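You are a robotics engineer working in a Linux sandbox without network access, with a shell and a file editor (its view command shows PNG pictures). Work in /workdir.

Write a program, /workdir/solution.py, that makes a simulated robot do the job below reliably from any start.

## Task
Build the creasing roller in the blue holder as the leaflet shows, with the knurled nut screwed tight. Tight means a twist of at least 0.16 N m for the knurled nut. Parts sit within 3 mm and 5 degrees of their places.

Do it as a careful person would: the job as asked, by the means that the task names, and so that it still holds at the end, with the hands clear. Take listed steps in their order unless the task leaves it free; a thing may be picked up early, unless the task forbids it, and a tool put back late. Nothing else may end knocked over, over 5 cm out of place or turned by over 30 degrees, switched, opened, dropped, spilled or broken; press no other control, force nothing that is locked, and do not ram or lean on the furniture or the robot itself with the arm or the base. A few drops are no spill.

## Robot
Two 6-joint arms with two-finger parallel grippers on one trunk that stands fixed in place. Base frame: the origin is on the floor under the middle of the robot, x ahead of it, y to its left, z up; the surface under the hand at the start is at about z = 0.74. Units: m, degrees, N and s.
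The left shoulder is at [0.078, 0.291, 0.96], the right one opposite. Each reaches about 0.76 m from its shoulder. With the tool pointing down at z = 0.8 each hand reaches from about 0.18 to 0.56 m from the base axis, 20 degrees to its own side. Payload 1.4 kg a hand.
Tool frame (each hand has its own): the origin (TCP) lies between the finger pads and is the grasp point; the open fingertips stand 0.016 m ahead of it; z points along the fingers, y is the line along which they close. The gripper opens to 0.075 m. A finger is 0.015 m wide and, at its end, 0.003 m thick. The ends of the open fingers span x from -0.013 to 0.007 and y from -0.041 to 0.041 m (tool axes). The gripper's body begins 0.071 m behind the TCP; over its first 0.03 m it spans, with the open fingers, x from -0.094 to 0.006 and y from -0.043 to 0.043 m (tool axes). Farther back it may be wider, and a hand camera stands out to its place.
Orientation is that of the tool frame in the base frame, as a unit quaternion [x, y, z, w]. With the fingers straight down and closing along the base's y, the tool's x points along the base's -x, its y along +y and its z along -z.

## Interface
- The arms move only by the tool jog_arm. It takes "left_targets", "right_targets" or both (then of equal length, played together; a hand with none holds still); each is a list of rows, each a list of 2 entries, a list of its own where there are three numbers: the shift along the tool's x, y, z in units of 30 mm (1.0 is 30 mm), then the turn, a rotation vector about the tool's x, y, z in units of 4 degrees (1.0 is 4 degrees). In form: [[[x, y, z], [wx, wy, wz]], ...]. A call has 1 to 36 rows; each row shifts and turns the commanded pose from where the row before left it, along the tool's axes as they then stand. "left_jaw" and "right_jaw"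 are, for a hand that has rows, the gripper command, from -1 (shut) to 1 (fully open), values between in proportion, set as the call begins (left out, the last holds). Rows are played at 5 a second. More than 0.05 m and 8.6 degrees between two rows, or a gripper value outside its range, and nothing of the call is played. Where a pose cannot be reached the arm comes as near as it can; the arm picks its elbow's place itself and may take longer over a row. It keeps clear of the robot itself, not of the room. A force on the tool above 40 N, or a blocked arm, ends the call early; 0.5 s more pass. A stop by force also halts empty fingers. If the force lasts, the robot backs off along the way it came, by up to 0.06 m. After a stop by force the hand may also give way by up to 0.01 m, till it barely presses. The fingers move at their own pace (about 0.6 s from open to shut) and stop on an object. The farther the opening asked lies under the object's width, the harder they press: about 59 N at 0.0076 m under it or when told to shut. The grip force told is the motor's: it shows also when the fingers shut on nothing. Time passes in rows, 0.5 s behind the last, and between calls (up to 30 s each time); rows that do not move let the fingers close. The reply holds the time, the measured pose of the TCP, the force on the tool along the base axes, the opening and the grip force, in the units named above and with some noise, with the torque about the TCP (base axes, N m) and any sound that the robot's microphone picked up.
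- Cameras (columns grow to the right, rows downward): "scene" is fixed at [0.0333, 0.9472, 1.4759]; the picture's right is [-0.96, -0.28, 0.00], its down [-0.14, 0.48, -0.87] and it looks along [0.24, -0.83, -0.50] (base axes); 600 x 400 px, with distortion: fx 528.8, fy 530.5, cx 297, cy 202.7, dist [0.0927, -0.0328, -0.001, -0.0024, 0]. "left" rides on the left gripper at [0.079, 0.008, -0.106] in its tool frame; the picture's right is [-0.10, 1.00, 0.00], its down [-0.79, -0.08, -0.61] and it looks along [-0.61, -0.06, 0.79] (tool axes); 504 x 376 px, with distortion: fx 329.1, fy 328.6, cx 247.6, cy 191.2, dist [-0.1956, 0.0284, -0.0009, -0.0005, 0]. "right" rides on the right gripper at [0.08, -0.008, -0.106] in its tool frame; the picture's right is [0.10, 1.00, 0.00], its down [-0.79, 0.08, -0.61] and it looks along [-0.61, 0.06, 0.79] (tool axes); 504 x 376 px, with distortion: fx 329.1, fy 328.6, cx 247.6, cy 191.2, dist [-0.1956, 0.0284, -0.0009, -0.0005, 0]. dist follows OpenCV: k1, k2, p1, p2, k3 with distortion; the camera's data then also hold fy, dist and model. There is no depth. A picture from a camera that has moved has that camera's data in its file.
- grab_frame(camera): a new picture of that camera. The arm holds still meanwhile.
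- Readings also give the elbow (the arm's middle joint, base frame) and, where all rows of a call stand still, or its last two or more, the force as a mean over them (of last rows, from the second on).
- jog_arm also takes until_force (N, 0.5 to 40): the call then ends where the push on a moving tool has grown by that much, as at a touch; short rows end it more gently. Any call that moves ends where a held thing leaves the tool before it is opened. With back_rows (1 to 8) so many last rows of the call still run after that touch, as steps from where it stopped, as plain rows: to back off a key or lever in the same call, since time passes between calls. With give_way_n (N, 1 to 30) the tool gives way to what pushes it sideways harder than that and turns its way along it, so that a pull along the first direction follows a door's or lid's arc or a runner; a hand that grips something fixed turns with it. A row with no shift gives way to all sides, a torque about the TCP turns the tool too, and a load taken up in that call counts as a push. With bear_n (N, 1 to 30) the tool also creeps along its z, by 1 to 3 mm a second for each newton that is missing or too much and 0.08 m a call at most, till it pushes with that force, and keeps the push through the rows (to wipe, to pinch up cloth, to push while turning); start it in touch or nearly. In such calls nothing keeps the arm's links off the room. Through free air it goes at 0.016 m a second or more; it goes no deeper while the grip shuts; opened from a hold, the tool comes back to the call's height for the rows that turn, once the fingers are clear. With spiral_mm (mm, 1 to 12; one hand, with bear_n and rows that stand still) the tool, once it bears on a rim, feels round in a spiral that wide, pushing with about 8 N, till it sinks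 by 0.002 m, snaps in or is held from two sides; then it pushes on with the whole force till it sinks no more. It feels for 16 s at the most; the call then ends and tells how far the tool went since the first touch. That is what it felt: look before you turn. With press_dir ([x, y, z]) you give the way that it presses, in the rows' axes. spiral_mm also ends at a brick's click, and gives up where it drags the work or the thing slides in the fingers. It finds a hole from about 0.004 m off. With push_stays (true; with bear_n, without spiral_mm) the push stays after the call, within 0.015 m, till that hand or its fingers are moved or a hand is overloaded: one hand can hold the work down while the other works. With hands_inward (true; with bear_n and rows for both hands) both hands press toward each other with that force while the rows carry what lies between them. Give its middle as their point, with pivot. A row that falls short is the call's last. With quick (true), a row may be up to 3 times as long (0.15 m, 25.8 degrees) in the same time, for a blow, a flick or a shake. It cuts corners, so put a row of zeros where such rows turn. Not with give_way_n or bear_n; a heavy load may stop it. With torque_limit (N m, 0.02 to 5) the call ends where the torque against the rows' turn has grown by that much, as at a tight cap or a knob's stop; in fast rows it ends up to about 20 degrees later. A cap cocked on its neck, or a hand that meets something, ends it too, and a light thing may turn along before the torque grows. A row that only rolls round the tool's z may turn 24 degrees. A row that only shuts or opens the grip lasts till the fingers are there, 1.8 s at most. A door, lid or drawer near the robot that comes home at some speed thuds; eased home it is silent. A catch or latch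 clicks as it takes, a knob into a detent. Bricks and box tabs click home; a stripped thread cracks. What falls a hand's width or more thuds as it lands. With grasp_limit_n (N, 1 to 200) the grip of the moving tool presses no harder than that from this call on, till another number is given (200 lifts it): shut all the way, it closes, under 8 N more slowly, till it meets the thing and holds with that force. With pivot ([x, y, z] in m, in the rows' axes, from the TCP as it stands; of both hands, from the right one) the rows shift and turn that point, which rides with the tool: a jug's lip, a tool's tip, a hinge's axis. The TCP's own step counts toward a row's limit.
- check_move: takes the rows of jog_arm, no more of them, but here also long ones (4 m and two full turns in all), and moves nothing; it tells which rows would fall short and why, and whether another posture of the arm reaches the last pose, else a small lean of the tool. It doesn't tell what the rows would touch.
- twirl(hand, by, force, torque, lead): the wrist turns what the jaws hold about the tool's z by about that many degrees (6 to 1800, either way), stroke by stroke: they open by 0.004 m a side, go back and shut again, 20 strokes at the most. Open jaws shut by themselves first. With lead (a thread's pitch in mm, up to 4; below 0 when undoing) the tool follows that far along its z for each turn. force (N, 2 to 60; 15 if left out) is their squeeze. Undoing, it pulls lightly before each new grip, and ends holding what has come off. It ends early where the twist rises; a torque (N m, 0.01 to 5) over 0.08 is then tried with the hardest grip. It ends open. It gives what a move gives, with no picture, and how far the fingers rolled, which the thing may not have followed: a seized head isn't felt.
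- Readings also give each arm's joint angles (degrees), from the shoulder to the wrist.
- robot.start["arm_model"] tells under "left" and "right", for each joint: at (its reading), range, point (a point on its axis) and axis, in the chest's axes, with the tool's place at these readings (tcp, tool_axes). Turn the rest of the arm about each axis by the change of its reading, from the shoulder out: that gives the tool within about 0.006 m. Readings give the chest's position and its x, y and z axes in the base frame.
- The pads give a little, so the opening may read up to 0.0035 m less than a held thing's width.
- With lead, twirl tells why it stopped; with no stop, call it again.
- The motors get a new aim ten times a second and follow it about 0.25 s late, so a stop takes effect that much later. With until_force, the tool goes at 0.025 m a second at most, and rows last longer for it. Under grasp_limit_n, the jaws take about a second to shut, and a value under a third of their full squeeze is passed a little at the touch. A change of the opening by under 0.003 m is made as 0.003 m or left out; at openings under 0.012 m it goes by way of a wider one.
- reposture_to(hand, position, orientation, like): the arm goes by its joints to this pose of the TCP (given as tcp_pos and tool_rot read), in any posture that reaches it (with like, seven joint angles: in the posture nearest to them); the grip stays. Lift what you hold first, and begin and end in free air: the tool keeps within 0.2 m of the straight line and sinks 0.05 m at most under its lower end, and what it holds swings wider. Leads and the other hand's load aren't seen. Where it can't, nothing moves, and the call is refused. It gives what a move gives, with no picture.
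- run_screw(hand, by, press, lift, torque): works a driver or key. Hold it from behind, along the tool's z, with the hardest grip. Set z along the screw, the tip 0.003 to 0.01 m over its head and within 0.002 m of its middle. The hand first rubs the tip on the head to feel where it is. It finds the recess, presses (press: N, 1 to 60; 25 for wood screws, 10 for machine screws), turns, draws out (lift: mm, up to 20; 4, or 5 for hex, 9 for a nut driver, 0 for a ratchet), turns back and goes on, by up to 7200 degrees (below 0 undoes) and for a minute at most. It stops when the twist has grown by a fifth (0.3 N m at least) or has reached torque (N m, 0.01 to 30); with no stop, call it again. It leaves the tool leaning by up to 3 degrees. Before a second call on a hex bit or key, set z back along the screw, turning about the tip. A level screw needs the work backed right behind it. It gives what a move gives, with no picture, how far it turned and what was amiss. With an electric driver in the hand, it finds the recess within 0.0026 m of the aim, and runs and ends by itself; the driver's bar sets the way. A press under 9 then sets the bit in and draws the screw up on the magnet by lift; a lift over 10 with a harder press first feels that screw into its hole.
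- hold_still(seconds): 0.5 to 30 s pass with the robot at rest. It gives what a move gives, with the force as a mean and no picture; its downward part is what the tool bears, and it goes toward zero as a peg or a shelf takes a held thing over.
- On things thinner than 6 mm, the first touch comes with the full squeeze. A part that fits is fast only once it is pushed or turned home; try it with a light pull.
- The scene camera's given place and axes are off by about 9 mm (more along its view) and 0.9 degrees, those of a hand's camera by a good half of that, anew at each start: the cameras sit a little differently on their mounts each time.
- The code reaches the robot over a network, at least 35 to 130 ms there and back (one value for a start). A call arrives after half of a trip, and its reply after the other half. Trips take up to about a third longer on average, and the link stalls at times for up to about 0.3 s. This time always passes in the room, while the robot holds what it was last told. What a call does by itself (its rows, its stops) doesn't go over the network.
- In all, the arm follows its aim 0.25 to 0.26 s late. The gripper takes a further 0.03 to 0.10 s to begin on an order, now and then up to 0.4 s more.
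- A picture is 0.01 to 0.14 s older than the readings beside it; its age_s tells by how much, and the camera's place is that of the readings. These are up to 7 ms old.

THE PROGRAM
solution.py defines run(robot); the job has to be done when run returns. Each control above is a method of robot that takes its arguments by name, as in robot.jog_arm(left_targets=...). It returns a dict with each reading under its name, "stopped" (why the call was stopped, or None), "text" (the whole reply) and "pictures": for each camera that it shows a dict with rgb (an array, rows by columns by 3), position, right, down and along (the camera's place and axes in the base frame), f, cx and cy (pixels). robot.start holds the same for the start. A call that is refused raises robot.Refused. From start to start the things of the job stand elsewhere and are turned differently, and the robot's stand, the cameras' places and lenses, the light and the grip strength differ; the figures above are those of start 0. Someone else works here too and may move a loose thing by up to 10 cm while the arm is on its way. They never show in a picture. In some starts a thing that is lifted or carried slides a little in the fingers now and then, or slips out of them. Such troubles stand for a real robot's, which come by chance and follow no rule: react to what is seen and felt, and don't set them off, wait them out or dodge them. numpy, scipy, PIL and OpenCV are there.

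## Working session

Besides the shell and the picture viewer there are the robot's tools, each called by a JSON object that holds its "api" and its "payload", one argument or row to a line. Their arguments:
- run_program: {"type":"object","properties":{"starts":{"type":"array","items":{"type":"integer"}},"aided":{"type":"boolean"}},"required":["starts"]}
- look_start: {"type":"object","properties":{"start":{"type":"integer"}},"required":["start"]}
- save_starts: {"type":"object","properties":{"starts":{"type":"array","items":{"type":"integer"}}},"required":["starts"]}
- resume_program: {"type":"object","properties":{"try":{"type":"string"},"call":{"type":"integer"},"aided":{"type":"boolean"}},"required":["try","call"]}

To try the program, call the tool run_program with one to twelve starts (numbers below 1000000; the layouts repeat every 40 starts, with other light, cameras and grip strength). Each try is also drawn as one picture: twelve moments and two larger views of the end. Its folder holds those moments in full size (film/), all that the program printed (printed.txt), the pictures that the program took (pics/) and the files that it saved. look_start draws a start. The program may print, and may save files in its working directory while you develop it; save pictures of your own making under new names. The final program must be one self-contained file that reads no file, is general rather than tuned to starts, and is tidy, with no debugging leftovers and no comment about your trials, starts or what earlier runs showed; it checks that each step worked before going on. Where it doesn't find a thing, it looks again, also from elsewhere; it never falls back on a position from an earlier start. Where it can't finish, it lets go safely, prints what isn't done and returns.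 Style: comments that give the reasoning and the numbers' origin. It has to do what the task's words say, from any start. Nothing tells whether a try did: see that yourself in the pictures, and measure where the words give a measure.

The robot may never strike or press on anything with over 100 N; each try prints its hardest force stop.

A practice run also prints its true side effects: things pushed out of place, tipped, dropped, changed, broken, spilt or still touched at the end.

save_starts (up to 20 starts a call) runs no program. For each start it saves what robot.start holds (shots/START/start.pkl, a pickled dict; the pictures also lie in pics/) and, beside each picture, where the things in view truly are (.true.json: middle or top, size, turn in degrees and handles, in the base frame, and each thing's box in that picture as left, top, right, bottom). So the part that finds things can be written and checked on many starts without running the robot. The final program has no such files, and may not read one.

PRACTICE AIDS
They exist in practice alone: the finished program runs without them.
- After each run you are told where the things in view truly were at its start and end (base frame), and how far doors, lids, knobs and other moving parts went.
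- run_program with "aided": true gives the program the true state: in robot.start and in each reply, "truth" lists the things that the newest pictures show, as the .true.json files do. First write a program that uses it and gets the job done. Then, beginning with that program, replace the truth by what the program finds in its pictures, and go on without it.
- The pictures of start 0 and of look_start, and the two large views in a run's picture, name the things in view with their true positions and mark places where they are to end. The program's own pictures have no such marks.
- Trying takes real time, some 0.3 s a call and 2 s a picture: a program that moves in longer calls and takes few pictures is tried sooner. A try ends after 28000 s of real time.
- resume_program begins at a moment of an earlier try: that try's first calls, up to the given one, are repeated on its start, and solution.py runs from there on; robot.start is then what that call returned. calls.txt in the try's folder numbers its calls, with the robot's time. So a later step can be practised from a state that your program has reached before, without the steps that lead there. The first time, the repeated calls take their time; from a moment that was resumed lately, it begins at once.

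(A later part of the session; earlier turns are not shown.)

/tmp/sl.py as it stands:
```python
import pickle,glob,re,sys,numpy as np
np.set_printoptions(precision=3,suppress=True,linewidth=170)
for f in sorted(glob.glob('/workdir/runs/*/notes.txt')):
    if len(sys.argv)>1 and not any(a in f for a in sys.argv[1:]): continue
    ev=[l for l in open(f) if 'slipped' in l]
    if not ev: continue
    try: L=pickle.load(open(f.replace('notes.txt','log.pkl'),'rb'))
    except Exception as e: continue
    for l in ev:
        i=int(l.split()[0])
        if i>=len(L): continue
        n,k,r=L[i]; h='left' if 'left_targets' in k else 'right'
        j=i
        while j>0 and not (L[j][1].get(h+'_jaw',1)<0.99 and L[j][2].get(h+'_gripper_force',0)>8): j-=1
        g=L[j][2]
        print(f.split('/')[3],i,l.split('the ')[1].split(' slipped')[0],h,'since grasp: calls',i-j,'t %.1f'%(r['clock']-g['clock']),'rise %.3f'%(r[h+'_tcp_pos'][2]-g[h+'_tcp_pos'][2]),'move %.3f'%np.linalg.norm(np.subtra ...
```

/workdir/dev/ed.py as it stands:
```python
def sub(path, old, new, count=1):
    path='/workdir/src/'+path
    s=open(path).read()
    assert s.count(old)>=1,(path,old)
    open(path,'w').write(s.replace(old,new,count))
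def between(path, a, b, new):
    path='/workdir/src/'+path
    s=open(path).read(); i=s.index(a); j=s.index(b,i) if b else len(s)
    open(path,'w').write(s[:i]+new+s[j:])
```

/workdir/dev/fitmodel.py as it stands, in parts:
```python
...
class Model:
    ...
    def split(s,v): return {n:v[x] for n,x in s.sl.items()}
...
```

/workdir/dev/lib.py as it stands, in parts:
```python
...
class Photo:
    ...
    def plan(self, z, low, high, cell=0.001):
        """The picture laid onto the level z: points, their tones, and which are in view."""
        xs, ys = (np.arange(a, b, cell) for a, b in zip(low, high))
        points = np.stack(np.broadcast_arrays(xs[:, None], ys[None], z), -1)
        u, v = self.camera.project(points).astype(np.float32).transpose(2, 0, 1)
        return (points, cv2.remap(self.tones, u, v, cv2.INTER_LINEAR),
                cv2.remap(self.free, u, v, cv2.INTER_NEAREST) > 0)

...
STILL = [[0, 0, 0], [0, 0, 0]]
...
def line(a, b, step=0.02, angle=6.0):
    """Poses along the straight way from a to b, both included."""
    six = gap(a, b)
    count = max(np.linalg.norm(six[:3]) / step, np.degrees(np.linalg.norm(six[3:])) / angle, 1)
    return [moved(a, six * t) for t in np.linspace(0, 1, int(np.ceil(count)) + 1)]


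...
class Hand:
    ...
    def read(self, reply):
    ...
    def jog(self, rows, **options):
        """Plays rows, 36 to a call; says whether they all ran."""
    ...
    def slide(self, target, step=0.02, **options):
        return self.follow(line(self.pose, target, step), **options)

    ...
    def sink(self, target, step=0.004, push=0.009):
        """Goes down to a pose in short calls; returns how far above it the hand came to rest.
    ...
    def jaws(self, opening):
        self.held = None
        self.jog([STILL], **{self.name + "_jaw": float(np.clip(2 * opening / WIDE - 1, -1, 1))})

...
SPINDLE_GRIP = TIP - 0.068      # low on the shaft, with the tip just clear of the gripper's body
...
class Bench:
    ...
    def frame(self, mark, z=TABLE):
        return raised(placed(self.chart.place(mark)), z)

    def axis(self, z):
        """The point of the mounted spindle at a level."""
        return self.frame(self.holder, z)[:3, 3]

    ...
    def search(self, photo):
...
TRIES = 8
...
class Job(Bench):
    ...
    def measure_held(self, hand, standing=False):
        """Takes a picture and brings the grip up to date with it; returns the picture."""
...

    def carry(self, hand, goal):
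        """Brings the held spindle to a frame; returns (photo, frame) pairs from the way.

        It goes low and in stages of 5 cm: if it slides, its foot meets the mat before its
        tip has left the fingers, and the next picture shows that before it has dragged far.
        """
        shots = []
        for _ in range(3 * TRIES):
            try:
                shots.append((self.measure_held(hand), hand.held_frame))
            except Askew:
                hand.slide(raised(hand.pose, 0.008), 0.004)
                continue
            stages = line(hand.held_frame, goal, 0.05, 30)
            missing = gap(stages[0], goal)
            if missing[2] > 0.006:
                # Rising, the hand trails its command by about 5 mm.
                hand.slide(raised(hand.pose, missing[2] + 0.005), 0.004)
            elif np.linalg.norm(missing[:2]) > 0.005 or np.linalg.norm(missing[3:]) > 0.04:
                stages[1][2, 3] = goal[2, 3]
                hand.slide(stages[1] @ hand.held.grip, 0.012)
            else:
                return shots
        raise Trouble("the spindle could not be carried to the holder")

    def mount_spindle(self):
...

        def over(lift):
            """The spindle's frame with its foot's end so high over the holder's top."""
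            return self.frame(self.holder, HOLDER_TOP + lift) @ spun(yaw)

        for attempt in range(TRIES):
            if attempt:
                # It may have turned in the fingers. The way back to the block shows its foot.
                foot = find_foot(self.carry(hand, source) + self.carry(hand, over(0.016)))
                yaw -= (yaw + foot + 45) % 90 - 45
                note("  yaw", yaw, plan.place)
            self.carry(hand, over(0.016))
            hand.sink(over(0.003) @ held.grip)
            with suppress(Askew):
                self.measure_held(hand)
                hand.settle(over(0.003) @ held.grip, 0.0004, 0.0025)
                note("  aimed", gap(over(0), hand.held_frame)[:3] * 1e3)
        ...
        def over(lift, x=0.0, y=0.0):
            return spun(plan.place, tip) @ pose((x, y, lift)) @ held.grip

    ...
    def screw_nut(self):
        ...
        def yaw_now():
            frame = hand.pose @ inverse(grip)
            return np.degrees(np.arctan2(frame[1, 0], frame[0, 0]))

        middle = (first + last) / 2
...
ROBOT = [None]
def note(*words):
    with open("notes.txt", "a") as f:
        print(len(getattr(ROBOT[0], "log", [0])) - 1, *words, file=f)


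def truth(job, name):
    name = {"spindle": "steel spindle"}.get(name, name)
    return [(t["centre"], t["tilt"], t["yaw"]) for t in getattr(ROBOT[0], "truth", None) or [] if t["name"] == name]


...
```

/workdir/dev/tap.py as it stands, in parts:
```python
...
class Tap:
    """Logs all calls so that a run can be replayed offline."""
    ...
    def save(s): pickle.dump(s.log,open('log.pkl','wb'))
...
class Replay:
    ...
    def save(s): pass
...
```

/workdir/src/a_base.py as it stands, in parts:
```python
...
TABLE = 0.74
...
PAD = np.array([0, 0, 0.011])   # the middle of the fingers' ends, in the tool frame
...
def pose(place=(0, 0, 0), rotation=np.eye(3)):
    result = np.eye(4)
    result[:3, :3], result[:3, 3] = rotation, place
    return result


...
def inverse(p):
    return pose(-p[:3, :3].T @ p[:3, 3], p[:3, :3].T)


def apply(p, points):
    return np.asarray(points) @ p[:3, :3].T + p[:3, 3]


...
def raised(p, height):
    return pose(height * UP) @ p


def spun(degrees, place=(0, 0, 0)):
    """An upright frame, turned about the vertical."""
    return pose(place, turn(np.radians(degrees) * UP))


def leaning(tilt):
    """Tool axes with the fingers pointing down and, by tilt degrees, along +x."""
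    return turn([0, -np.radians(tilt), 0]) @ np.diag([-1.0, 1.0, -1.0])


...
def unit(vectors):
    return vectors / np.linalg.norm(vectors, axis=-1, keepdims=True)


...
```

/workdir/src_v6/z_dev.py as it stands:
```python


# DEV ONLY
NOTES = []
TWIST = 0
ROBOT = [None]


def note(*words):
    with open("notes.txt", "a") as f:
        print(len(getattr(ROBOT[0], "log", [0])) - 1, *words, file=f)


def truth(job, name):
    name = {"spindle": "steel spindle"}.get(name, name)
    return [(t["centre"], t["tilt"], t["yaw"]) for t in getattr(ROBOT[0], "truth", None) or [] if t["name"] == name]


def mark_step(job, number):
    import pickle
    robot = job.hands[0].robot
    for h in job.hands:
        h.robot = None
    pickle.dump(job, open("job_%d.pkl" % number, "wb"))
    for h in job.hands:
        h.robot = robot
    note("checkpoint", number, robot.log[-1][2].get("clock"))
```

```bash
cd /workdir; cat src/b_vision.py; cat src/z_dev.py; cat dev/main.py
```

```text
# ----------------------------------------------------------------------------------------
# Pictures.
# ----------------------------------------------------------------------------------------
class Camera:
    """A lens (OpenCV's model) and the pose from which it looks."""

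    def __init__(self, picture):
        self.focal = np.array([picture["f"], picture["fy"]])
        self.centre = np.array([picture["cx"], picture["cy"]])
        self.dist = np.array(picture["dist"], float)
        self.pose = self.place(picture)

    @staticmethod
    def place(picture):
        return pose(picture["position"], squared([picture[k] for k in ("right", "down", "along")]))

    def distort(self, flat):
        k1, k2, p1, p2, k3 = self.dist
        x, y = flat[..., 0], flat[..., 1]
        r2 = x * x + y * y
        k = 1 + r2 * (k1 + r2 * (k2 + r2 * k3))
        return np.stack([x * k + 2 * p1 * x * y + p2 * (r2 + 2 * x * x),
                         y * k + 2 * p2 * x * y + p1 * (r2 + 2 * y * y)], -1)

    def project(self, points):
        """Pixels of points. What is far outside the view stays outside the picture."""
        local = (points - self.pose[:3, 3]) @ self.pose[:3, :3]
        flat = local[..., :2] / np.maximum(local[..., 2:], 1e-3)
        flat /= np.maximum(np.linalg.norm(flat, axis=-1, keepdims=True) / 1.5, 1)
        return self.distort(flat) * self.focal + self.centre

    def slope(self, points):
        """Pixels per metre for a shift of each point along the base's axes (n x 2 x 3)."""
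        pixels = self.project(points[:, None] + 1e-6 * np.eye(4, 3))
        return (pixels[:, :3] - pixels[:, 3:]).transpose(0, 2, 1) / 1e-6

    def outline(self, points, along):
        """Pixels of points on an edge that runs along, and its normals there, to its right."""
        pixels = self.project(points)
        return pixels, unit((self.project(points + 1e-5 * along) - pixels)[:, ::-1] * (-1, 1))

    def ray(self, pixels):
        seen = (np.asarray(pixels, float) - self.centre) / self.focal
        flat = seen.copy()
        for _ in range(15):
            flat += seen - self.distort(flat)
        return np.concatenate([flat, np.ones_like(flat[..., :1])], -1) @ self.pose[:3, :3].T

    def at_height(self, pixels, z):
        ray = self.ray(pixels)
        return self.pose[:3, 3] + ray * (z - self.pose[2, 3]) / ray[..., 2:]


def sample(image, pixels):
    """The image's values at pixels, by linear interpolation."""
    at = [pixels[..., 1], pixels[..., 0]]
    if image.ndim == 2:
        return ndimage.map_coordinates(image, at, order=1, mode="nearest")
    return np.stack([sample(image[..., c], pixels) for c in range(image.shape[2])], -1)


# Each tint is a test on (green, blue, light) as Photo.tones has them: the mat is (0.22, 0, 0).
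MAT_GREEN = 0.22
TINTS = {
    "mat": lambda g, b, l: (g > 0.13) & (g < 0.32) & (abs(b) < 0.35),
    "gold": lambda g, b, l: (g > 0.2) & (b < -0.7),
    "red": lambda g, b, l: (g < -0.18) & (b < -0.5),
    "black": lambda g, b, l: (abs(g - 0.01) < 0.08) & (abs(b + 0.05) < 0.22) & (l < -0.3),
    "grey": lambda g, b, l: (abs(g - 0.01) < 0.08) & (abs(b + 0.08) < 0.22),
    "blue": lambda g, b, l: (abs(g) < 0.11) & (b > 0.14),
    "wood": lambda g, b, l: (abs(g - 0.03) < 0.11) & (b < -0.33),
}


def has_tint(tones, tint):
    return TINTS[tint](tones[..., 0], tones[..., 1], tones[..., 2])


class Photo:
    """One picture of a hand camera, with the searches that are run on it."""

    def __init__(self, picture):
        self.camera = Camera(picture)
        rgb = picture["rgb"].astype(np.float32)
        # Edges are read in linear light, where blur doesn't push them toward the dark side.
        self.linear = cv2.GaussianBlur((rgb / 255) ** 2.2, (0, 0), 0.6)
        # Ratios of colours do not change with shade; taken against the mat's own, they
        # do not change with the light or the camera's cast either.
        red, green, blue = np.log(cv2.GaussianBlur(rgb, (0, 0), 0.6) + 6).transpose(2, 0, 1)
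        self.tones = np.dstack([green - (red + blue) / 2, blue - red,
                                np.max([red, green, blue], 0)])
        # Whatever the cast, most of what is greenish is mat.
        mat = (abs(self.tones[..., 0] - MAT_GREEN) < 0.1) & (abs(self.tones[..., 1]) < 0.8)
        if mat.any():
            self.tones -= np.median(self.tones[mat], 0) - (MAT_GREEN, 0, 0)
        self.free = np.ones(mat.shape, np.uint8)
        self.free[:3] = self.free[-3:] = self.free[:, :3] = self.free[:, -3:] = 0

    def without(self, points, margin=7):
        """The same picture, with the hull of these points left out of all searches."""
        hull = [cv2.convexHull(self.camera.project(points).round().astype(np.int32))]
        rest = copy(self)
        rest.free = cv2.polylines(cv2.fillPoly(self.free.copy(), hull, 0), hull, True, 0, margin)
        return rest

    def shows(self, points):
        return sample(self.free, self.camera.project(points)) > 0

    def tones_at(self, points):
        return sample(self.tones, self.camera.project(points))

    def plan(self, z, low, high, cell=0.001):
        """The picture laid onto the level z: points, their tones, and which are in view."""
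        xs, ys = (np.arange(a, b, cell) for a, b in zip(low, high))
        points = np.stack(np.broadcast_arrays(xs[:, None], ys[None], z), -1)
        u, v = self.camera.project(points).astype(np.float32).transpose(2, 0, 1)
        return (points, cv2.remap(self.tones, u, v, cv2.INTER_LINEAR),
                cv2.remap(self.free, u, v, cv2.INTER_NEAREST) > 0)

    def edges(self, pixels, normals, reach, rising=False):
        """Offset (px) and strength of the edge nearest to each pixel, along its normal.

        Where rising is true, only an edge from dark to bright counts.
        """
        steps = np.arange(-reach - 1, reach + 1.01, 0.5)
        profile = sample(self.linear, pixels[:, None] + steps[:, None] * normals[:, None])
        profile *= 116 / (profile.mean((1, 2), keepdims=True) + 1e-3) ** 0.55   # in grey levels
        change, steps = profile[:, 2:] - profile[:, :-2], steps[1:-1]
        strength = np.where(np.reshape(rising, (-1, 1)), np.maximum(change.sum(2) / np.sqrt(3), 0),
                            np.linalg.norm(change, axis=2))
        best = np.argmax((strength * np.exp(-0.5 * (steps / (reach + 0.5)) ** 2))[:, 1:-1], 1) + 1
        rows = np.arange(len(best))
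        for _ in range(2):
            uphill = np.sign(strength[rows, best + 1] - strength[rows, best - 1]).astype(int)
            uphill *= strength[rows, best + uphill] > strength[rows, best]
            best = np.clip(best + uphill, 1, len(steps) - 2)
        a, b, c = (strength[rows, best + k] for k in (-1, 0, 1))
        return steps[best] + 0.25 * np.clip((a - c) / np.minimum(a - 2 * b + c, -1e-6), -1, 1), b

    def fit(self, outline, usual, spread, reaches, rising=False, guess=None):
        """Fits an outline to the picture's edges, within ever fewer pixels of reach.

        outline(values) gives points and the directions in which the edge runs at them,
        counterclockwise round the shape. Returns the values, the share of points that lie
        on an edge, and for each point the edge's pixel, its normal and whether it counts.
        """
        values = np.array(usual if guess is None else guess, float)
        prior = np.diag(1 / np.square(spread))
        for reach in reaches:
            pixels, normals = self.camera.outline(*outline(values))
            offsets, strength = self.edges(pixels, normals, reach, rising)
            usable = (sample(self.free, pixels) > 0) & (strength > 1.5)
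            slope = np.stack([((self.camera.project(outline(values + step)[0]) - pixels) * normals)
                              .sum(1) / 1e-6 for step in 1e-6 * np.eye(len(values))], 1)
            trust = usable * np.minimum(strength / (np.median(strength) + 1e-6), 1) / 0.3 ** 2
            weights = trust
            for _ in range(6):
                change = np.linalg.solve(slope.T * weights @ slope + prior,
                                         slope.T * weights @ offsets + prior @ (usual - values))
                misfit = offsets - slope @ change
                weights = trust / (1 + (misfit / (0.25 * reach)) ** 2)
            values = values + change
        good = usable & (abs(misfit) < 0.7)
        return Fit(values, good.mean(), pixels + offsets[:, None] * normals, normals, good)

    def fit_bore(self, place, radius):
        """A dark round hole in a level face; the values are its shift (x, y) and its radius."""
        spokes = circle(1.0, count=40)
        return self.fit(lambda v: (place + (v[0], v[1], 0) + v[2] * spokes, np.cross(UP, spokes)),
                        (0, 0, radius), (0.005, 0.005, 0.003), (3, 2, 1.5), rising=True)


Fit = namedtuple("Fit", "values support pixels normals good")
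# What one picture says of one thing: its kind, the pixel of its top's middle, its yaw, and
# measurements that each put a point of it on a line through a pixel, within sigma pixels.
Sighting = namedtuple("Sighting", "kind middle yaw points pixels normals sigma")
WORKPLACE = ((0.14, -0.50), (0.76, 0.50))
BORE_LEVEL = TABLE + 0.017      # about the top of most rings


def grey_kind(photo, pixel, bore):
    """Tells the long spacer, the collar and the nut apart by the size of rim and bore."""
    eye, middle = photo.camera.pose[:3, 3], photo.camera.at_height(pixel, BORE_LEVEL)
    # The rim is read where no wall of the ring shows beyond it: on its far half.
    spokes = circle(1.0, count=32)
    spokes = spokes[spokes @ (middle - eye) > 0]
    radii = np.arange(0.010, 0.020, 0.0001)
    profile = sample(photo.linear, photo.camera.project(middle + radii[:, None, None] * spokes))
    change = np.median(np.linalg.norm(np.gradient(profile, axis=0), axis=2), 1)
    rim = radii[np.argmax(ndimage.gaussian_filter1d(change, 3))]
    # Glare widens the rim and narrows the bore alike, so their sum is good to 2 %. It shifts
    # the edges by under 0.1 px, but by up to 0.8 px where the face is burnt out.
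    face = sample(photo.linear, photo.camera.project(middle + circle(0.0095)))
    usual, spread = (0.3, 0.3) if np.median(face.min(1)) > 0.88 else (0.0, 0.1)
    pixel_size = abs(np.linalg.det(photo.camera.slope(middle[None])[0, :, :2])) ** -0.5
    misfits = []
    for kind in (LONG_SPACER, COLLAR, NUT):
        scale = (eye[2] - TABLE - kind.height) / (eye[2] - BORE_LEVEL)
        size = (rim + bore) * scale / (kind.radius + kind.bore)
        glare = ((rim - bore) * scale / size - kind.radius + kind.bore) / 2 / pixel_size
        misfits.append((np.hypot(np.log(size) / 0.022, (glare - usual) / spread), kind))
    (best, kind), (second, _) = sorted(misfits)[:2]
    return kind if best < min(4.0, second - 2.0) else None


def find_rings(photo):
    """Rings that lie flat: a dark bore in a face of one tint."""
    points, tones, seen = photo.plan(BORE_LEVEL, *WORKPLACE)
    light = cv2.GaussianBlur(tones[..., 2], (0, 0), 1.2)
    around = np.zeros((21, 21), np.uint8)
    spokes = circle(9.5, count=12)[:, :2].round().astype(int)   # mm: on every ring's face
    around[tuple((spokes + 10).T)] = 1
    score = ((cv2.erode(light, around) - cv2.GaussianBlur(light, (0, 0), 1.6))
             * cv2.erode(seen.astype(np.uint8), around, borderValue=0))
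    found, eye = [], photo.camera.pose[2, 3]
    largest = LONG_SPACER.bore * (eye - BORE_LEVEL) / (eye - TABLE - LONG_SPACER.height)
    for cell in np.argwhere((score > 0.15) & (score == cv2.dilate(score, np.ones((15, 15))))):
        face = tones[tuple((cell + spokes).T)]
        tint = next((t for t in ("gold", "red", "black", "grey")
                     if has_tint(np.median(face, 0), t)), None)
        if tint is None or face[:, 0].std() > 0.07:
            continue
        guess = points[tuple(cell)]
        # Steel in deep shade looks black too, but no steel ring is as wide as the feed wheel.
        if tint == "black" and has_tint(photo.tones_at(guess + circle(0.019)), "mat").mean() > 0.5:
            tint = "grey"
        # The spindle's flange looks like a ring too, but it has no mat round it.
        if has_tint(photo.tones_at(guess + circle(0.029)), "mat").mean() < 0.25:
            continue
        # From close by, the tall spacer's bore looks much larger than the others.
        bore = max((photo.fit_bore(guess, radius) for radius in (0.0058, largest)),
                   key=lambda fit: fit.support)
        if bore.support < 0.8 or not 0.0035 < bore.values[2] < 1.15 * largest:
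            continue
        pixel = photo.camera.project(guess + (*bore.values[:2], 0))
        kind = ({"gold": CREASING_WHEEL, "red": SHORT_SPACER, "black": FEED_WHEEL}.get(tint)
                or grey_kind(photo, pixel, bore.values[2]))
        if kind:
            found.append(Sighting(kind, pixel, 0.0, np.array([(TABLE + kind.height) * UP] * 2),
                                  np.array([pixel] * 2), np.eye(2), np.full(2, 0.13)))
    return found


def top_circles(kind, glare):
    """The rim and the bore of a ring's top, or the rim of the spindle's flange."""
    radii = [kind.face + glare] + [kind.bore - glare] * (kind is not SPINDLE)
    return np.vstack([circle(radius, kind.height, 40) for radius in radii])


def slid(values, pivot):
    """The pose of a shift, and then a swing about the line along y through a pivot."""
    return pose(pivot, turn((0, values[3], 0))) @ pose(values[:3] - pivot)


def fit_top(photo, kind, frame, spread, guess, pivot=np.zeros(3)):
    """Fits those circles. The values are as for slid, and last what glare adds to the face."""
    def outline(values):
        now, points = frame @ slid(values, pivot), top_circles(kind, values[4])
        return apply(now, points), unit(np.cross(points, UP)) @ now[:3, :3].T

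    # On its near side, the flange is brighter than its own wall, whose foot is an edge too.
    toward = unit(apply(inverse(frame), photo.camera.pose[:3, 3]) * (1, 1, 0))
    rising = kind is SPINDLE and circle(1.0, count=40) @ toward > 0.4
    return photo.fit(outline, np.zeros(5), (*spread, 0.00005), (3, 3, 2, 1.5), rising, guess)


def clearest(photo, kind, frames, costs):
    """The index of the frame at which a thing's circles lie best on edges, less its cost."""
    inner, outer = (top_circles(kind, step)[::2] @ frames[:, :3, :3].transpose(0, 2, 1)
                    + frames[:, None, :3, 3] for step in (-0.0007, 0.0007))
    contrast = np.tanh(np.linalg.norm(photo.tones_at(inner) - photo.tones_at(outer), axis=2) / 0.15)
    return np.argmax(contrast.mean(1) - costs)


def find_top(photo, kind, frame, height=1e-5):
    """Fits an upright thing that is up to 12 mm beside a frame, and about height off its level.

    The fit's support is over 0.65 where the thing is, and under 0.6 on bare mat or another part.
    """
    shifts = grid(0.012, 0.0005)
    best = clearest(photo, kind, frame @ np.array([pose(shift) for shift in shifts]),
                    0.1 * np.linalg.norm(shifts, axis=1) / 0.012)
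    return fit_top(photo, kind, frame, (0.01, 0.01, height, 1e-4), (*shifts[best], 0, 0))


def find_flange(photo, frame, pivot):
    """A guess for fit_top, where the spindle has slid by up to 5 cm and swung by 30 degrees."""
    guesses = np.array(list(product([0], (-0.0007, 0, 0.0007), np.arange(-0.05, 0.005, 0.002),
                                    np.arange(-0.5, 0.5, 0.006), [0])))
    frames = frame @ np.array([slid(guess, pivot) for guess in guesses])
    return guesses[clearest(photo, SPINDLE, frames, 0.1 * abs(guesses[:, 3]))]


def square(half, z, count):
    """Points along a square's sides, clear of its corners, and the sides' directions."""
    side = np.stack([np.full(count, half), np.linspace(-0.75, 0.75, count) * half,
                     np.full(count, z)], 1)
    quarters = [turn(k * np.pi / 2 * UP) for k in range(4)]
    return (np.vstack([side @ q.T for q in quarters]),
            np.repeat([q[:, 1] for q in quarters], count, 0))


def foot_support(photo, frame):
    """How well the outline of the spindle's foot lies on edges, if that is its frame."""
    eye = apply(inverse(frame), photo.camera.pose[:3, 3])
    toward = unit(eye * (1, 1, 0))
    # What shows is the near sides of its end and three of its four long edges, as far as
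    # they stand out beyond the flange. All of them are a little rounded.
    end, along = square(FOOT_HALF, 0.0012, 8)
    corners = apply(spun(45), circle(1.38 * FOOT_HALF, count=4))
    edges = np.vstack([corners + z * UP for z in np.linspace(0.002, 0.012, 8)])
    model, ways = np.vstack([end, edges]), np.vstack([along, np.tile(UP, (len(edges), 1))])
    on_flange = model + (eye - model) * (FOOT - model[:, 2:]) / (eye[2] - model[:, 2:])
    shown = (np.r_[np.cross(along, UP) @ toward > 0.15, edges @ toward > min(edges @ toward) + 1e-6]
             & (np.linalg.norm(on_flange[:, :2], axis=1) > FLANGE_RADIUS + 0.001))
    points, ways = apply(frame, model[shown]), ways[shown] @ frame[:3, :3].T
    offsets, strength = photo.edges(*photo.camera.outline(points, ways), 1)
    return np.mean(np.exp(-0.5 * (offsets / 0.4) ** 2) * np.tanh(strength / 10))


def find_foot(shots):
    """The yaw (degrees) of the foot in the spindle's frame, from (photo, frame) pairs.

    The foot mirrors what lies round it, so it takes pictures over several grounds.
    """
    def support(yaw):
        return sum(foot_support(photo, frame @ spun(yaw)) for photo, frame in shots)

    return max(np.arange(0, 90, 1.5), key=support)


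def placed(place):
    return pose((place[0], place[1], 0), turn(place[2] * UP))


def box_outline(kind):
    z = TABLE + kind.height
    parts = [square(kind.half, z, 12)] + [square(SOCKET, z, 6)] * (kind is HOLDER)
    return [np.vstack(both) for both in zip(*parts)]


def trace_box(photo, kind, place, known):
    """Fits the square top of the holder or the block, from a place that is nearly right."""
    model, along = box_outline(kind)

    # The fourth value lets the outline grow: the camera's height may be off.
    def outline(v):
        return apply(placed(v), model * (1 + v[3], 1 + v[3], 1)), along @ turn(v[2] * UP).T

    fit = photo.fit(outline, (*place, 0), (0.005, 0.005, 0.1, 0.003 if known else 0.03),
                    (5, 2.5, 1.5))
    good, shown = fit.good, photo.shows(outline(fit.values)[0])
    sides = good[:48].reshape(4, 12).sum(1) >= 5
    if not (sides[::2].any() and sides[1::2].any()) or good.sum() < 0.7 * shown.sum():
        return None
    frame, z = placed(fit.values), TABLE + kind.height
    face = apply(frame, square(kind.half - 0.005, z, 6)[0])
    face = photo.tones_at(face[photo.shows(face)])
    if len(face) < 6 or has_tint(face, kind.tint).mean() < 0.7:
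        return None
    if not known:
        # Without a place to go by, it must show nearly whole, with its socket or the spindle.
        middle = photo.tones_at(apply(frame, circle(0.004, z)))
        odd = np.linalg.norm(middle - np.median(face, 0), axis=1).mean()
        if shown.mean() < 0.75 or sides.sum() < 3 or odd < 0.25 or abs(fit.values[3]) > 0.08:
            return None
    return Sighting(kind, photo.camera.project(apply(frame, z * UP)), fit.values[2], model[good],
                    fit.pixels[good], fit.normals[good], np.full(good.sum(), 0.45))


def find_box(photo, kind):
    """Searches patches of the right tint for a square with edges all round and an odd middle."""
    z, size = TABLE + kind.height, round(1000 * kind.half)
    points, tones, seen = photo.plan(z, *WORKPLACE, cell=0.002)
    tinted = (has_tint(tones, kind.tint) & seen).astype(np.float32)
    # The top fills its own square, and little of its tint lies well outside that.
    fill = cv2.blur(tinted, (size, size)) - 1.5 * cv2.blur(tinted, (3 * size, 3 * size))
    peaks = np.argwhere((fill > 0.3) & (fill == cv2.dilate(fill, np.ones((size, size)))))
    for peak in sorted(map(tuple, peaks), key=lambda cell: -fill[cell])[:4]:
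        spots, tones, seen = photo.plan(z, points[peak][:2] - 0.09, points[peak][:2] + 0.09)
        tinted = has_tint(tones, kind.tint) & seen
        if not tinted.any():
            continue
        rims = np.sqrt(sum(np.square(g).sum(2) for g in np.gradient(tones, axis=(0, 1))))
        rims = cv2.GaussianBlur(np.minimum(rims / 0.06, 1) * seen, (0, 0), 1.2)
        odd = np.minimum(np.linalg.norm(tones - np.median(tones[tinted], 0), axis=2) / 0.4, 1)
        middles = np.mgrid[56:126:2, 56:126:2].reshape(2, -1).T
        best = (0, None)
        for yaw in np.radians(np.arange(-45, 45, 4)):
            score = 0
            for image, comb, weight in ((rims, box_outline(kind)[0], 1.0),
                                        (tinted, square(kind.half - 0.004, 0, 6)[0], 1.0),
                                        (odd * seen, circle(0.004, count=8), 0.5)):
                teeth = 1000 * comb @ turn(yaw * UP).T
                cells = middles[:, None] + teeth[:, :2].round().astype(int)
                score = score + weight * image[cells[..., 0], cells[..., 1]].mean(1)
            best = max(best, (score.max(), (*spots[tuple(middles[np.argmax(score)])][:2], yaw)))
        sighting = trace_box(photo, kind, best[1], known=False)
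        if sighting:
            return sighting
    return None


def find_fingertip(photo, expected):
    """The pixel of a fingertip's near corner, where it stands out against the mat."""
    u, v = expected.round().astype(int)
    tones = cv2.GaussianBlur(photo.tones[v - 32:v + 50, u - 32:u + 32], (0, 0), 0.8)
    labels = ndimage.label((tones[..., 0] < 0.12) & (tones[..., 2] < -0.15))[0]
    rising = labels[-1][labels[-1] > 0]
    if not rising.size:
        return None
    rows, columns = np.nonzero(labels == np.bincount(rising).argmax())
    top = rows.min()
    tip = np.array([columns[rows <= top + 2].mean() + u - 32, top + v - 32])
    beside = sample(photo.tones, tip + [(0, -6), (-9, 0), (9, 0), (-12, 5), (12, 5)])
    if top < 3 or (rows == top + 5).sum() > 13 or not has_tint(beside, "mat").all():
        return None
    for _ in range(2):
        tip[1] -= photo.edges(tip + [(-1, 0), (0, 0), (1, 0)],
                              np.tile([0.0, -1], (3, 1)), 3, True)[0].mean()
        out = np.repeat([(-1.0, 0), (1.0, 0)], 2, 0)
        flanks = photo.edges(tip + [(-4, 3), (-4, 4), (4, 3), (4, 4)], out, 3, True)[0]
        tip[0] += flanks @ out[:, 0] / 4
    return tip


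def find_tip(photo, place, swing):
    """The spindle's tip near a place: the far half of its end, and the thread's two flanks."""
    away = np.append(unit(place[:2] - photo.camera.pose[:2, 3]), 0)
    across = np.cross(UP, away)
    angles = np.radians([-90] * 10 + list(range(-57, 60, 6)) + [90] * 10)[:, None]
    out = np.cos(angles) * away + np.sin(angles) * across
    flank = np.linspace(0.016, 0.003, 10)
    depth = np.r_[flank, [0] * 20, flank[::-1]][:, None]
    model = place + np.where(depth, THREAD_RADIUS, END_RADIUS) * out - depth * UP
    along = np.vstack([[UP] * 10, np.cross(UP, out[10:30]), [-UP] * 10])
    shifts = grid(0.004, 0.0004)
    inner, outer = (photo.tones_at(model + shifts[:, None] + side * out)
                    for side in (-0.0007, 0.0007))
    # Steel has no green in it, which tells the tip from the mat whatever its shade.
    score = (np.tanh(np.linalg.norm((inner - outer) * (3, 1, 1), axis=2) / 0.3)
             - np.tanh(abs(inner[..., 0]) / 0.15))
    shift = shifts[np.argmax(score.mean(1))]
    fit = photo.fit(lambda v: (model + (*v, 0), along), shift[:2], (0.002, 0.002), (2.5, 1.5))
    if fit.good[10:30].sum() < 13 or fit.support < 0.6:
        return None
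    # The picture is good to 0.4 mm, but says nothing along its line of sight. The place is good
    # to 0.3 mm, but only to 1.3 mm in the direction in which the arm swings.
    ray = unit(place + (*fit.values, 0) - photo.camera.pose[:3, 3])
    seen = (np.eye(3) - np.outer(ray, ray)) / 0.4 ** 2
    known = np.linalg.inv(0.3 ** 2 * np.eye(3) + 1.3 ** 2 * np.outer(swing, swing))
    return place + np.linalg.solve(seen + known, seen @ (*fit.values, 0))


# DEV ONLY
NOTES = []
ROBOT = [None]


def note(*words):
    with open("notes.txt", "a") as f:
        print(len(getattr(ROBOT[0], "log", [0])) - 1, *words, file=f)


def truth(job, name):
    name = {"spindle": "steel spindle"}.get(name, name)
    return [(t["centre"], t["tilt"], t["yaw"]) for t in getattr(ROBOT[0], "truth", None) or [] if t["name"] == name]


def mark_step(job, number):
    import pickle
    robot = job.hands[0].robot
    for h in job.hands:
        h.robot = None
    pickle.dump(job, open("job_%d.pkl" % number, "wb"))
    for h in job.hands:
        h.robot = robot
    note("checkpoint", number, robot.log[-1][2].get("clock"))
import sys; sys.path.insert(0,'/workdir/dev')
import lib
from tap import *
def run(robot):
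    robot=Tap(robot); lib.ROBOT[0]=robot
    try: lib.run(robot)
    finally: robot.save()
```

```bash
cd /workdir; cat > /tmp/sp.py <<'EOF'
import glob,re,sys,numpy as np
n=0
for f in sorted(glob.glob('/workdir/runs/*/notes.txt')):
    run=f.split('/')[3]
    if int(run[:3])<int(sys.argv[1]): continue
    on=False; ev=[]; k=0; grasp=None; felt=0; yaw=0; done=False
    for l in open(f):
        if re.search(r'\d+ spindle (left|right)',l): on=True
        if 'checkpoint 1' in l: done=True; break
        if not on: continue
        if 'grasp' in l: grasp=int(l.split()[0])
        if 'felt' in l: felt+=1
        if ' yaw ' in l: yaw+=1
        m=re.search(r'^(\d+)\s+held \[([^\]]*)\] ([\d.]+) at \[([^\]]*)\]',l)
        if m:
            v=np.array(m.group(2).split(),float); k+=1
            if abs(v[2])>1.5 or abs(v[3])>1: ev.append('#%d dz %.0f sw %.0f z %.0f'%(k,v[2],v[3],float(m.group(4).split()[2])-740))
    if on:
        n+=1
        if ev or felt or yaw or not done: print(run,'done' if done else 'NOT','felt',felt,'retry',yaw,ev)
print(n)
EOF
python /tmp/sp.py 28
```

```text
031_start204 done felt 0 retry 0 ['#2 dz -2 sw -1 z 64']
032_start215 done felt 0 retry 0 ['#3 dz -2 sw -1 z 64']
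032_start219 done felt 0 retry 0 ['#3 dz -5 sw -1 z 61']
032_start220 done felt 1 retry 0 []
044_start1018 NOT felt 8 retry 0 ['#2 dz -14 sw 1 z 27', '#3 dz -8 sw 3 z 58']
044_start1041 NOT felt 0 retry 0 ['#2 dz -2 sw 4 z 45']
044_start1110 done felt 0 retry 0 ['#3 dz -3 sw -1 z 62']
044_start242 done felt 1 retry 0 ['#5 dz -17 sw 3 z 16']
046_start1018 done felt 1 retry 1 []
046_start1041 NOT felt 8 retry 7 ['#49 dz 1 sw 2 z 34']
046_start1103 done felt 5 retry 5 ['#19 dz 1 sw 1 z 32', '#28 dz 0 sw 1 z 32', '#37 dz -0 sw 2 z 31', '#46 dz 1 sw 2 z 32']
046_start241 done felt 5 retry 4 ['#9 dz 1 sw 2 z 33', '#27 dz -1 sw 2 z 32', '#36 dz -0 sw 4 z 30', '#47 dz 0 sw 4 z 11']
046_start242 done felt 1 retry 1 []
046_start260 done felt 1 retry 1 []
047_start1018 done felt 2 retry 2 ['#9 dz 0 sw 1 z 32', '#25 dz -1 sw 2 z 31']
047_start1041 done felt 1 retry 1 []
047_start1091 done felt 2 retry 1 ['#9 dz -1 sw 4 z 32']
047_start1097 done felt 1 retry 1 []
047_start1110 done felt 2 retry 1 []
047_start219 done felt 1 retry 1 []
047_start242 done felt 1 retry 1 []
047_start256 done felt 1 retry 1 []
048_start218 done felt 1 retry 1 ['#12 dz -3 sw -1 z 33']
98
```

```bash
cd /workdir; python /tmp/sl.py; for r in 044_start1018 044_start1041 044_start242; do echo == $r; sed -n '/spindle \(left\|right\)/,/checkpoint 1/p' runs/$r/notes.txt | head -14 | cut -c1-170; cat runs/$r/printed.txt | head -3 | cut -c1-200; done
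```

```text
031_start204 155 creasing wheel right since grasp: calls 3 t 4.5 rise 0.131 move 0.011 F 58.0 stopped in row 4 (right hand): False
032_start219 185 creasing wheel left since grasp: calls 3 t 5.1 rise 0.200 move 0.021 F 52.7 stopped in row 7 (left hand):  True
032_start221 190 long spacer right since grasp: calls 3 t 5.0 rise 0.176 move 0.158 F 58.0 stopped in row 8 (right hand): True
033_start228 150 creasing wheel right since grasp: calls 2 t 2.1 rise 0.033 move 0.003 F 49.8 stopped in row 5 (right hand): False
033_start231 320 knurled nut right since grasp: calls 2 t 2.3 rise 0.036 move 0.003 F 54.7 stopped in row 6 (right hand): False
033_start232 274 creasing wheel right since grasp: calls 2 t 2.3 rise 0.035 move 0.002 F 49.8 stopped in row 6 (right hand): False
034_start241 328 creasing wheel left since grasp: calls 2 t 2.0 rise 0.037 move 0.003 F 51.4 stopped in row 6 (left hand):  False
034_start244 332 knurled nut left since grasp: calls 2 t 2.5 rise 0.041 move 0.003 F 57.9 stopped in row 7 (left hand):  False
034_start256 243 creasing wheel left since grasp: calls 3 t 4.9 rise 0.096 move 0.115 F 50.1 stopped in row 5 (left hand):  False
034_start256 296 steel collar left since grasp: calls 3 t 4.6 rise 0.166 move 0.031 F 50.0 stopped in row 5 (left hand):  True
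034_start256 350 knurled nut right since grasp: calls 2 t 2.6 rise 0.035 move 0.003 F 50.3 stopped in row 6 (right hand): False
041_start1041 315 creasing wheel right since grasp: calls 2 t 3.9 rise 0.140 move 0.009 F 52.1 stopped in row 5 (right hand): False
041_start1041 332 creasing wheel right since grasp: calls 1 t 2.1 rise 0.038 move 0.001 F 51.4 stopped in row 6 (right hand): False
041_start1041 348 creasing wheel right since grasp: calls 2 t 7.0 rise 0.067 move 0.313 F 52.8 stopped in row 23 (right hand) True
041_start1110 317 knurled nut left since grasp: calls 3 t 3.9 rise 0.148 move 0.024 F 59.8 stopped in row 5 (left hand):  False
041_start241 272 creasing wheel left since grasp: calls 3 t 4.6 rise 0.196 move 0.005 F 51.7 stopped in row 6 (left hand):  True
041_start242 274 steel collar left since grasp: calls 2 t 2.4 rise 0.032 move 0.004 F 58.1 stopped in row 7 (left hand):  False
041_start242 295 steel collar left since grasp: calls 3 t 4.7 rise 0.169 move 0.032 F 58.3 stopped in row 5 (left hand):  False
048_start202 167 creasing wheel left since grasp: calls 3 t 4.5 rise 0.128 move 0.027 F 19.8 stopped in row 4 (left hand):  False
048_start204 335 knurled nut left since grasp: calls 2 t 2.0 rise 0.038 move 0.002 F 33.8 stopped in row 6 (left hand):  False
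048_start212 162 creasing wheel right since grasp: calls 2 t 2.6 rise 0.035 move 0.002 F 21.8 stopped in row 7 (right hand): False
048_start226 169 creasing wheel left since grasp: calls 3 t 4.3 rise 0.135 move 0.035 F 11.3 stopped in row 4 (left hand):  False
048_start244 177 creasing wheel left since grasp: calls 3 t 4.5 rise 0.154 move 0.077 F 22.6 stopped in row 6 (left hand):  True
== 044_start1018
30 spindle left 1.04 15
39   grasp 0.0109 0.012 59.5
40   held [ 0.51 -0.22 -0.18 -0.   -0.01] 0.825 at [454.3  148.36 747.09] [([0.457, 0.147, 0.824], 0, -88.0)]
42   held [ -0.34   0.46 -14.17   0.76  -0.03] 0.825 at [446.8  151.4  766.64] [([0.452, 0.149, 0.841], 0, -87.0)]
44   stray spindle block
44   held [-0.43 -0.5  -8.05  3.15 -0.01] 0.85 at [380.32   2.89 798.02] [([0.385, 0.0, 0.873], 1, -105.0)]
49   held [ 0.07  0.01 -0.   -0.   -0.01] 0.825 at [386.05  -1.27 776.8 ] [([0.387, -0.001, 0.852], 2, -104.0)]
55   aimed [-0.39  0.25 23.7 ]
61   felt 7.415643681817685
63   held [-0.23  0.27 -0.22  0.72  0.01] 0.85 at [382.73   2.07 774.77] [([0.386, 0.002, 0.85], 1, -105.0)]
67   held [-0.02 -0.02  0.   -0.    0.02] 0.85 at [385.38   1.87 776.53] [([0.387, 0.001, 0.852], 2, -104.0)]
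73   aimed [-0.1 -1.1 26.1]
80   felt 7.743497496203067
82   held [-0.4   0.01 -1.39 -0.38  0.02] 0.85 at [383.47   0.94 773.47] [([0.385, 0.001, 0.85], 1, -104.0)]
Could not put the spindle into the holder: the spindle's foot would not go into the socket.
Not done: put the spindle into the holder; put the feed wheel on; put the short spacer on; put the creasing wheel on; put the long spacer on; put the creasing wheel on; put the steel collar on; put th
== 044_start1041
30 spindle left 1.69 25
39   grasp 0.0111 0.012 52.0
40   held [ 0.33 -0.14 -0.48 -0.   -0.01] 0.925 at [402.18 169.89 747.37] [([0.402, 0.169, 0.824], 0, -86.0)]
42   held [-0.36 -3.68 -2.07  4.48 -0.  ] 0.275 at [394.99 172.61 784.53] [([0.393, 0.172, 0.846], 1, -84.0)]
48 spindle left 1.69 25
57   grasp 0.0 0.012 40.6
59 spindle left 1.69 25
68   grasp 0.0 0.012 40.5
70 spindle left 1.69 25
79   grasp 0.0 0.012 37.2
81 spindle left 1.69 25
91   grasp 0.0 0.012 41.2
93 spindle left 1.69 25
102   grasp 0.0 0.012 40.1
Could not put the spindle into the holder: the spindle could not be gripped.
Not done: put the spindle into the holder; put the feed wheel on; put the short spacer on; put the creasing wheel on; put the long spacer on; put the creasing wheel on; put the steel collar on; put th
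== 044_start242
30 spindle left 1.03 15
44   grasp 0.0109 0.012 57.8
45   held [ 0.17 -0.02 -0.14  0.   -0.  ] 0.825 at [477.22 194.4  747.42] [([0.478, 0.198, 0.824], 0, -96.0)]
47   held [ 0.06 -0.    0.   -0.    0.  ] 0.825 at [472.55 196.38 786.53] [([0.475, 0.2, 0.864], 1, -96.0)]
49   held [-0.02  0.05 -0.   -0.   -0.01] 0.8 at [484.9   97.03 805.34] [([0.486, 0.101, 0.882], 0, -90.0)]
54   held [ 0.   -0.03  0.   -0.    0.  ] 0.925 at [484.66  97.22 776.38] [([0.486, 0.1, 0.853], 0, -90.0)]
56   aimed [-0.04  0.05 23.84]
63   felt 3.5807379971467546
68   held [ -0.44   0.07 -17.19   3.15  -0.04] 0.9 at [483.29  97.08 756.05] [([0.488, 0.1, 0.831], 1, -89.0)]
70   held [ 0.05 -0.06 -0.   -0.   -0.01] 0.85 at [483.36  97.06 771.  ] [([0.486, 0.1, 0.846], 0, -89.0)]
74   aimed [-0.29  0.17 25.24]
89   sits spindle 1.0 1.0 [([0.487, 0.1, 0.828], 0, -90.0)]
89 checkpoint 1 None
The creasing roller is built and its nut is tight.
```

```bash
cd /workdir; cp -r src src_v7; cp solution.py dev/solution_049.py; cat dev/ed.py; cat dev/tap.py; cat dev/build.sh; cat dev/final.py
python - <<'EOF'
import glob,re
for f in sorted(glob.glob('/workdir/runs/04[6-8]*/notes.txt'))+sorted(glob.glob('/workdir/runs/03*/notes.txt')):
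    s=[];t=None
    for l in open(f):
        m=re.search(r'\d+ spindle (left|right) \S+ (\d+)',l)
        if m: t=m.group(2)
        if 'checkpoint 1' in l: break
        m=re.search(r'held \[[^\]]*\] ([\d.]+) at',l)
        if m: s.append(float(m.group(1)))
    if s: print(f.split('/')[3][4:],t,min(s),end=' | ')
EOF
```

```text
def sub(path, old, new, count=1):
    path='/workdir/src/'+path
    s=open(path).read()
    assert s.count(old)>=1,(path,old)
    open(path,'w').write(s.replace(old,new,count))
def between(path, a, b, new):
    path='/workdir/src/'+path
    s=open(path).read(); i=s.index(a); j=s.index(b,i) if b else len(s)
    open(path,'w').write(s[:i]+new+s[j:])
import pickle, sys, os, traceback
import numpy as np
np.set_printoptions(precision=2,suppress=True,linewidth=170)
class Tap:
    """Logs all calls so that a run can be replayed offline."""
    def __init__(s,robot): s._r=robot; s.start=robot.start; s.Refused=robot.Refused; s.log=[('start',{},robot.start)]; s.truth=robot.start.get('truth')
    def __getattr__(s,n):
        f=getattr(s._r,n)
        def call(**k):
            r=f(**k); s.log.append((n,k,r))
            if r.get('truth'): s.truth=r['truth']
            return r
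        return call
    def save(s): pickle.dump(s.log,open('log.pkl','wb'))
class End(BaseException): pass
class Replay:
    class Refused(Exception): pass
    def __init__(s,run,upto=10**9): s.all=pickle.load(open(f'/workdir/runs/{run}/log.pkl','rb')); s.start=s.all[0][2]; s.log=s.all[:1]; s.upto=min(upto,len(s.all)-1); s.truth=s.start.get('truth')
    def __getattr__(s,n):
        def call(**k):
            i=len(s.log)
            if i>s.upto or s.all[i][0]!=n: raise End(i,n)
            s.log.append(s.all[i]); r=s.all[i][2]
            if r.get('truth'): s.truth=r['truth']
            return r
        return call
    def save(s): pass
class Hybrid(Tap):
    """Answers the first calls from an earlier run's log, then goes on with the real robot."""
    def __init__(s,robot,run,upto):
        s.old=pickle.load(open(f'/workdir/runs/{run}/log.pkl','rb'))[:upto+1]; s._r=robot; s.Refused=robot.Refused; s.start=s.old[0][2]; s.log=s.old[:1]; s.truth=s.start.get('truth')
    def skip(s): s.log=list(s.old)
    def __getattr__(s,n):
        def call(**k):
            i=len(s.log)
            if i<len(s.old):
                assert s.old[i][0]==n,(i,n); k,r=s.old[i][1:]
            else: r=getattr(s._r,n)(**k)
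            s.log.append((n,k,r))
            if r.get('truth'): s.truth=r['truth']
            return r
        return call
def tr(robot,name): return [(x['centre'],x['tilt'],x.get('yaw')) for x in robot.truth or [] if x['name']==name]
def checkpoint(J,robot,tag):
    J.robot=None
    for h in J.hands: h.robot=None
    pickle.dump(J,open(f'job_{tag}.pkl','wb')); print('checkpoint',tag,len(robot.log)-1)
    J.robot=robot
    for h in J.hands: h.robot=robot
def restore(robot,run,tag):
    J=pickle.load(open(f'/workdir/runs/{run}/job_{tag}.pkl','rb')); J.robot=robot
    for h in J.hands: h.robot=robot
    import lib
    K={k.name:k for k in lib.STACK+(lib.NUT,lib.HOLDER,lib.BLOCK)}
    for m in J.chart.marks: m.kind=K[m.kind.name]
    return J
def extra(r): return [l for l in r['text'].split('\n') if not l.startswith(('left','right','chest','clock','truth'))]
#!/bin/bash
cat /workdir/src/[a-z]_*.py > /workdir/dev/lib.py
"""lib.py without the dev notes -> /workdir/dev/final_solution.py"""
import ast,glob,re
src=''.join(open(f).read() for f in sorted(glob.glob('/workdir/src/[a-y]_*.py')))
tree=ast.parse(src); drop=set()
def dev(n):
    if isinstance(n,ast.Expr) and isinstance(n.value,ast.Call) and getattr(n.value.func,'id','') in('note','mark_step'): return True
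    return isinstance(n,ast.If) and not n.orelse and all(map(dev,n.body))
for n in ast.walk(tree):
    if dev(n): drop|=set(range(n.lineno,n.end_lineno+1))
out=''.join(l for i,l in enumerate(src.splitlines(True),1) if i not in drop and not l.rstrip().endswith('# DEV'))
assert not re.search(r'\bnote\(|\btruth\(|DEV',out); ast.parse(out)
open('/workdir/dev/final_solution.py','w').write(out); print(out.count('\n'),'lines; longest',max(map(len,out.split('\n'))))
start1018 15 0.825 | start1041 15 0.725 | start1103 25 0.675 | start241 15 0.625 | start242 15 0.8 | start260 25 0.775 | start1018 15 0.75 | start1041 15 0.65 | start1091 15 0.775 | start1097 25 0.8 | start1110 15 0.825 | start219 15 0.725 | start242 15 0.775 | start256 15 0.8 | start202 15 0.85 | start204 15 0.85 | start211 15 0.825 | start212 15 0.85 | start215 15 0.8 | start218 15 0.775 | start226 15 0.75 | start227 15 0.8 | start228 25 0.85 | start231 15 0.725 | start232 15 0.75 | start244 15 0.8 | start202 15 0.8 | start203 15 0.85 | start204 15 0.9 | start205 15 0.775 | start206 15 0.875 | start207 15 0.8 | start208 15 0.8 | start209 15 0.8 | start210 25 0.8 | start211 15 0.825 | start212 15 0.8 | start213 15 0.8 | start214 25 0.75 | start215 15 0.85 | start216 15 0.725 | start217 25 0.8 | start218 15 0.8 | start219 15 0.7 | start220 25 0.775 | start221 15 0.625 | start222 15 0.825 | start223 25 0.8 | start224 15 0.625 | start225 15 0.85 | start226 15 0.85 | start227 15 0.825 | start228 25 0.775 | start229 15 0.675 | start230 15 0.825 | start231 15 0.75 | start232 15 0.8 | start233 15 0.8 | start234 15 0.625 | start235 25 0.8 | start236 25 0.8 | start257 25 0.775 | start237 15 0.725 | start238 15 0.875 | start239 15 0.825 | start240 15 0.675 | start241 25 0.775 | start242 15 0.85 | start243 15 0.8 | start244 15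 0.8 | start245 15 0.725 | start246 15 0.8 | start256 15 0.8 | start260 25 0.75 | 
```

```bash
cd /workdir; python - <<'EOF'
import sys; sys.path.insert(0,'dev')
from ed import *
between('f_steps.py','    def carry(self, hand, goal):','            stages = line(hand.held_frame', '''    def regrip(self, plan, frame):
        """Stands the spindle that has slid on what is under it, and takes the first grip again.

        The fingers never open: eased to 3 N, they keep it upright while they slide down it.
        """
        hand, held = plan.hand, plan.hand.held
        before = hand.pose
        hand.sink(raised(before, TABLE - 0.01 - frame[2, 3]), 0.006)
        foot = apply(hand.pose @ inverse(before), frame[:3, 3])
        hand.held = None
        hand.jog([STILL] * 3, grasp_limit_n=3)
        note("  eased", hand.opening, hand.reply[hand.name + "_gripper_force"], foot * 1e3, truth(self, "spindle"))
        left = hand.sink(spun(yaw_of(frame), foot) @ plan.grip, 0.006, 0.02)
        note("  left", left, hand.reply[hand.name + "_wrist_force"])
        hand.jog([STILL] * 5, grasp_limit_n=200)
        hand.held, held.grip = held, raised(plan.grip, left)

    def carry(self, plan, goal):
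        """Brings the held spindle to a frame; returns (photo, frame) pairs from the way.

        It goes low and in stages of 5 cm: if it slides, its foot meets the mat before its
        tip has left the fingers, and the next picture shows that before it has dragged far.
        """
        hand, shots = plan.hand, []
        for _ in range(3 * TRIES):
            try:
                shots.append((self.measure_held(hand), hand.held_frame))
            except Askew:
                # Its flange leaves the picture after a slide of about 4 cm.
                self.regrip(plan, raised(hand.held_frame, -0.035))
                continue
            if apply(hand.held.grip, PAD)[2] > SPINDLE_GRIP + 0.012:
                self.regrip(plan, hand.held_frame)
                continue
''')
sub('f_steps.py','self.carry(hand, source) + self.carry(hand, over(0.016))','self.carry(plan, source) + self.carry(plan, over(0.016))')
sub('f_steps.py','self.carry(hand, over(0.016))','self.carry(plan, over(0.016))')
sub('f_steps.py','''            frame = hand.pose @ inverse(grip)
            return np.degrees(np.arctan2(frame[1, 0], frame[0, 0]))
''','''            return yaw_of(hand.pose @ inverse(grip))
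''')
sub('a_base.py','''def leaning(tilt):''','''def yaw_of(frame):
    return np.degrees(np.arctan2(frame[1, 0], frame[0, 0]))


def leaning(tilt):''')
EOF
bash dev/build.sh
cat > dev/slide_test.py <<'EOF'
import sys; sys.path.insert(0,'/workdir/dev')
import lib, numpy as np, zlib
from tap import *
def run(robot):
    robot=Tap(robot); lib.ROBOT[0]=robot
    lib.Job.stack=lambda s,k: None; lib.Job.screw_nut=lambda s: None
    mode=MODE(robot)
    real=lib.Job.measure_held; n=[0]
    def measure(s,hand,standing=False):
        n[0]+=1
        if hand.held.kind is lib.SPINDLE and n[0]==mode[0]:
            # practice only: make a slide on purpose
            held=hand.held
            if mode[1]>0:
                hand.jaws(0.016); hand.slide(lib.raised(hand.pose,mode[1]),0.008); hand.jaws(0)
            else:
                hand.jaws(0.0135); hand.jaws(0)
                if mode[2]:
                    d=lib.unit((s.axis(0)-hand.pose[:3,3])*(1,1,0))*mode[2]
                    hand.slide(lib.pose(d)@hand.pose,0.012)
            hand.held=held
            lib.note('  MADE SLIDE',mode,hand.opening)
        return real(s,hand,standing)
    lib.Job.measure_held=measure
    try: lib.run(robot)
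    finally: robot.save()
def MODE(robot):
    modes=[(2,0.022,0),(2,0.04,0),(2,0.05,0),(5,0,0),(5,0,0.025),(6,0,0.04)]
    import os
    k=int(open('/tmp/mode_k').read()) if os.path.exists('/tmp/mode_k') else 0
    open('/tmp/mode_k','w').write(str(k+1))
    return modes[k%len(modes)]
EOF
rm -f /tmp/mode_k; cp dev/slide_test.py solution.py
```

```text
(no output)
```

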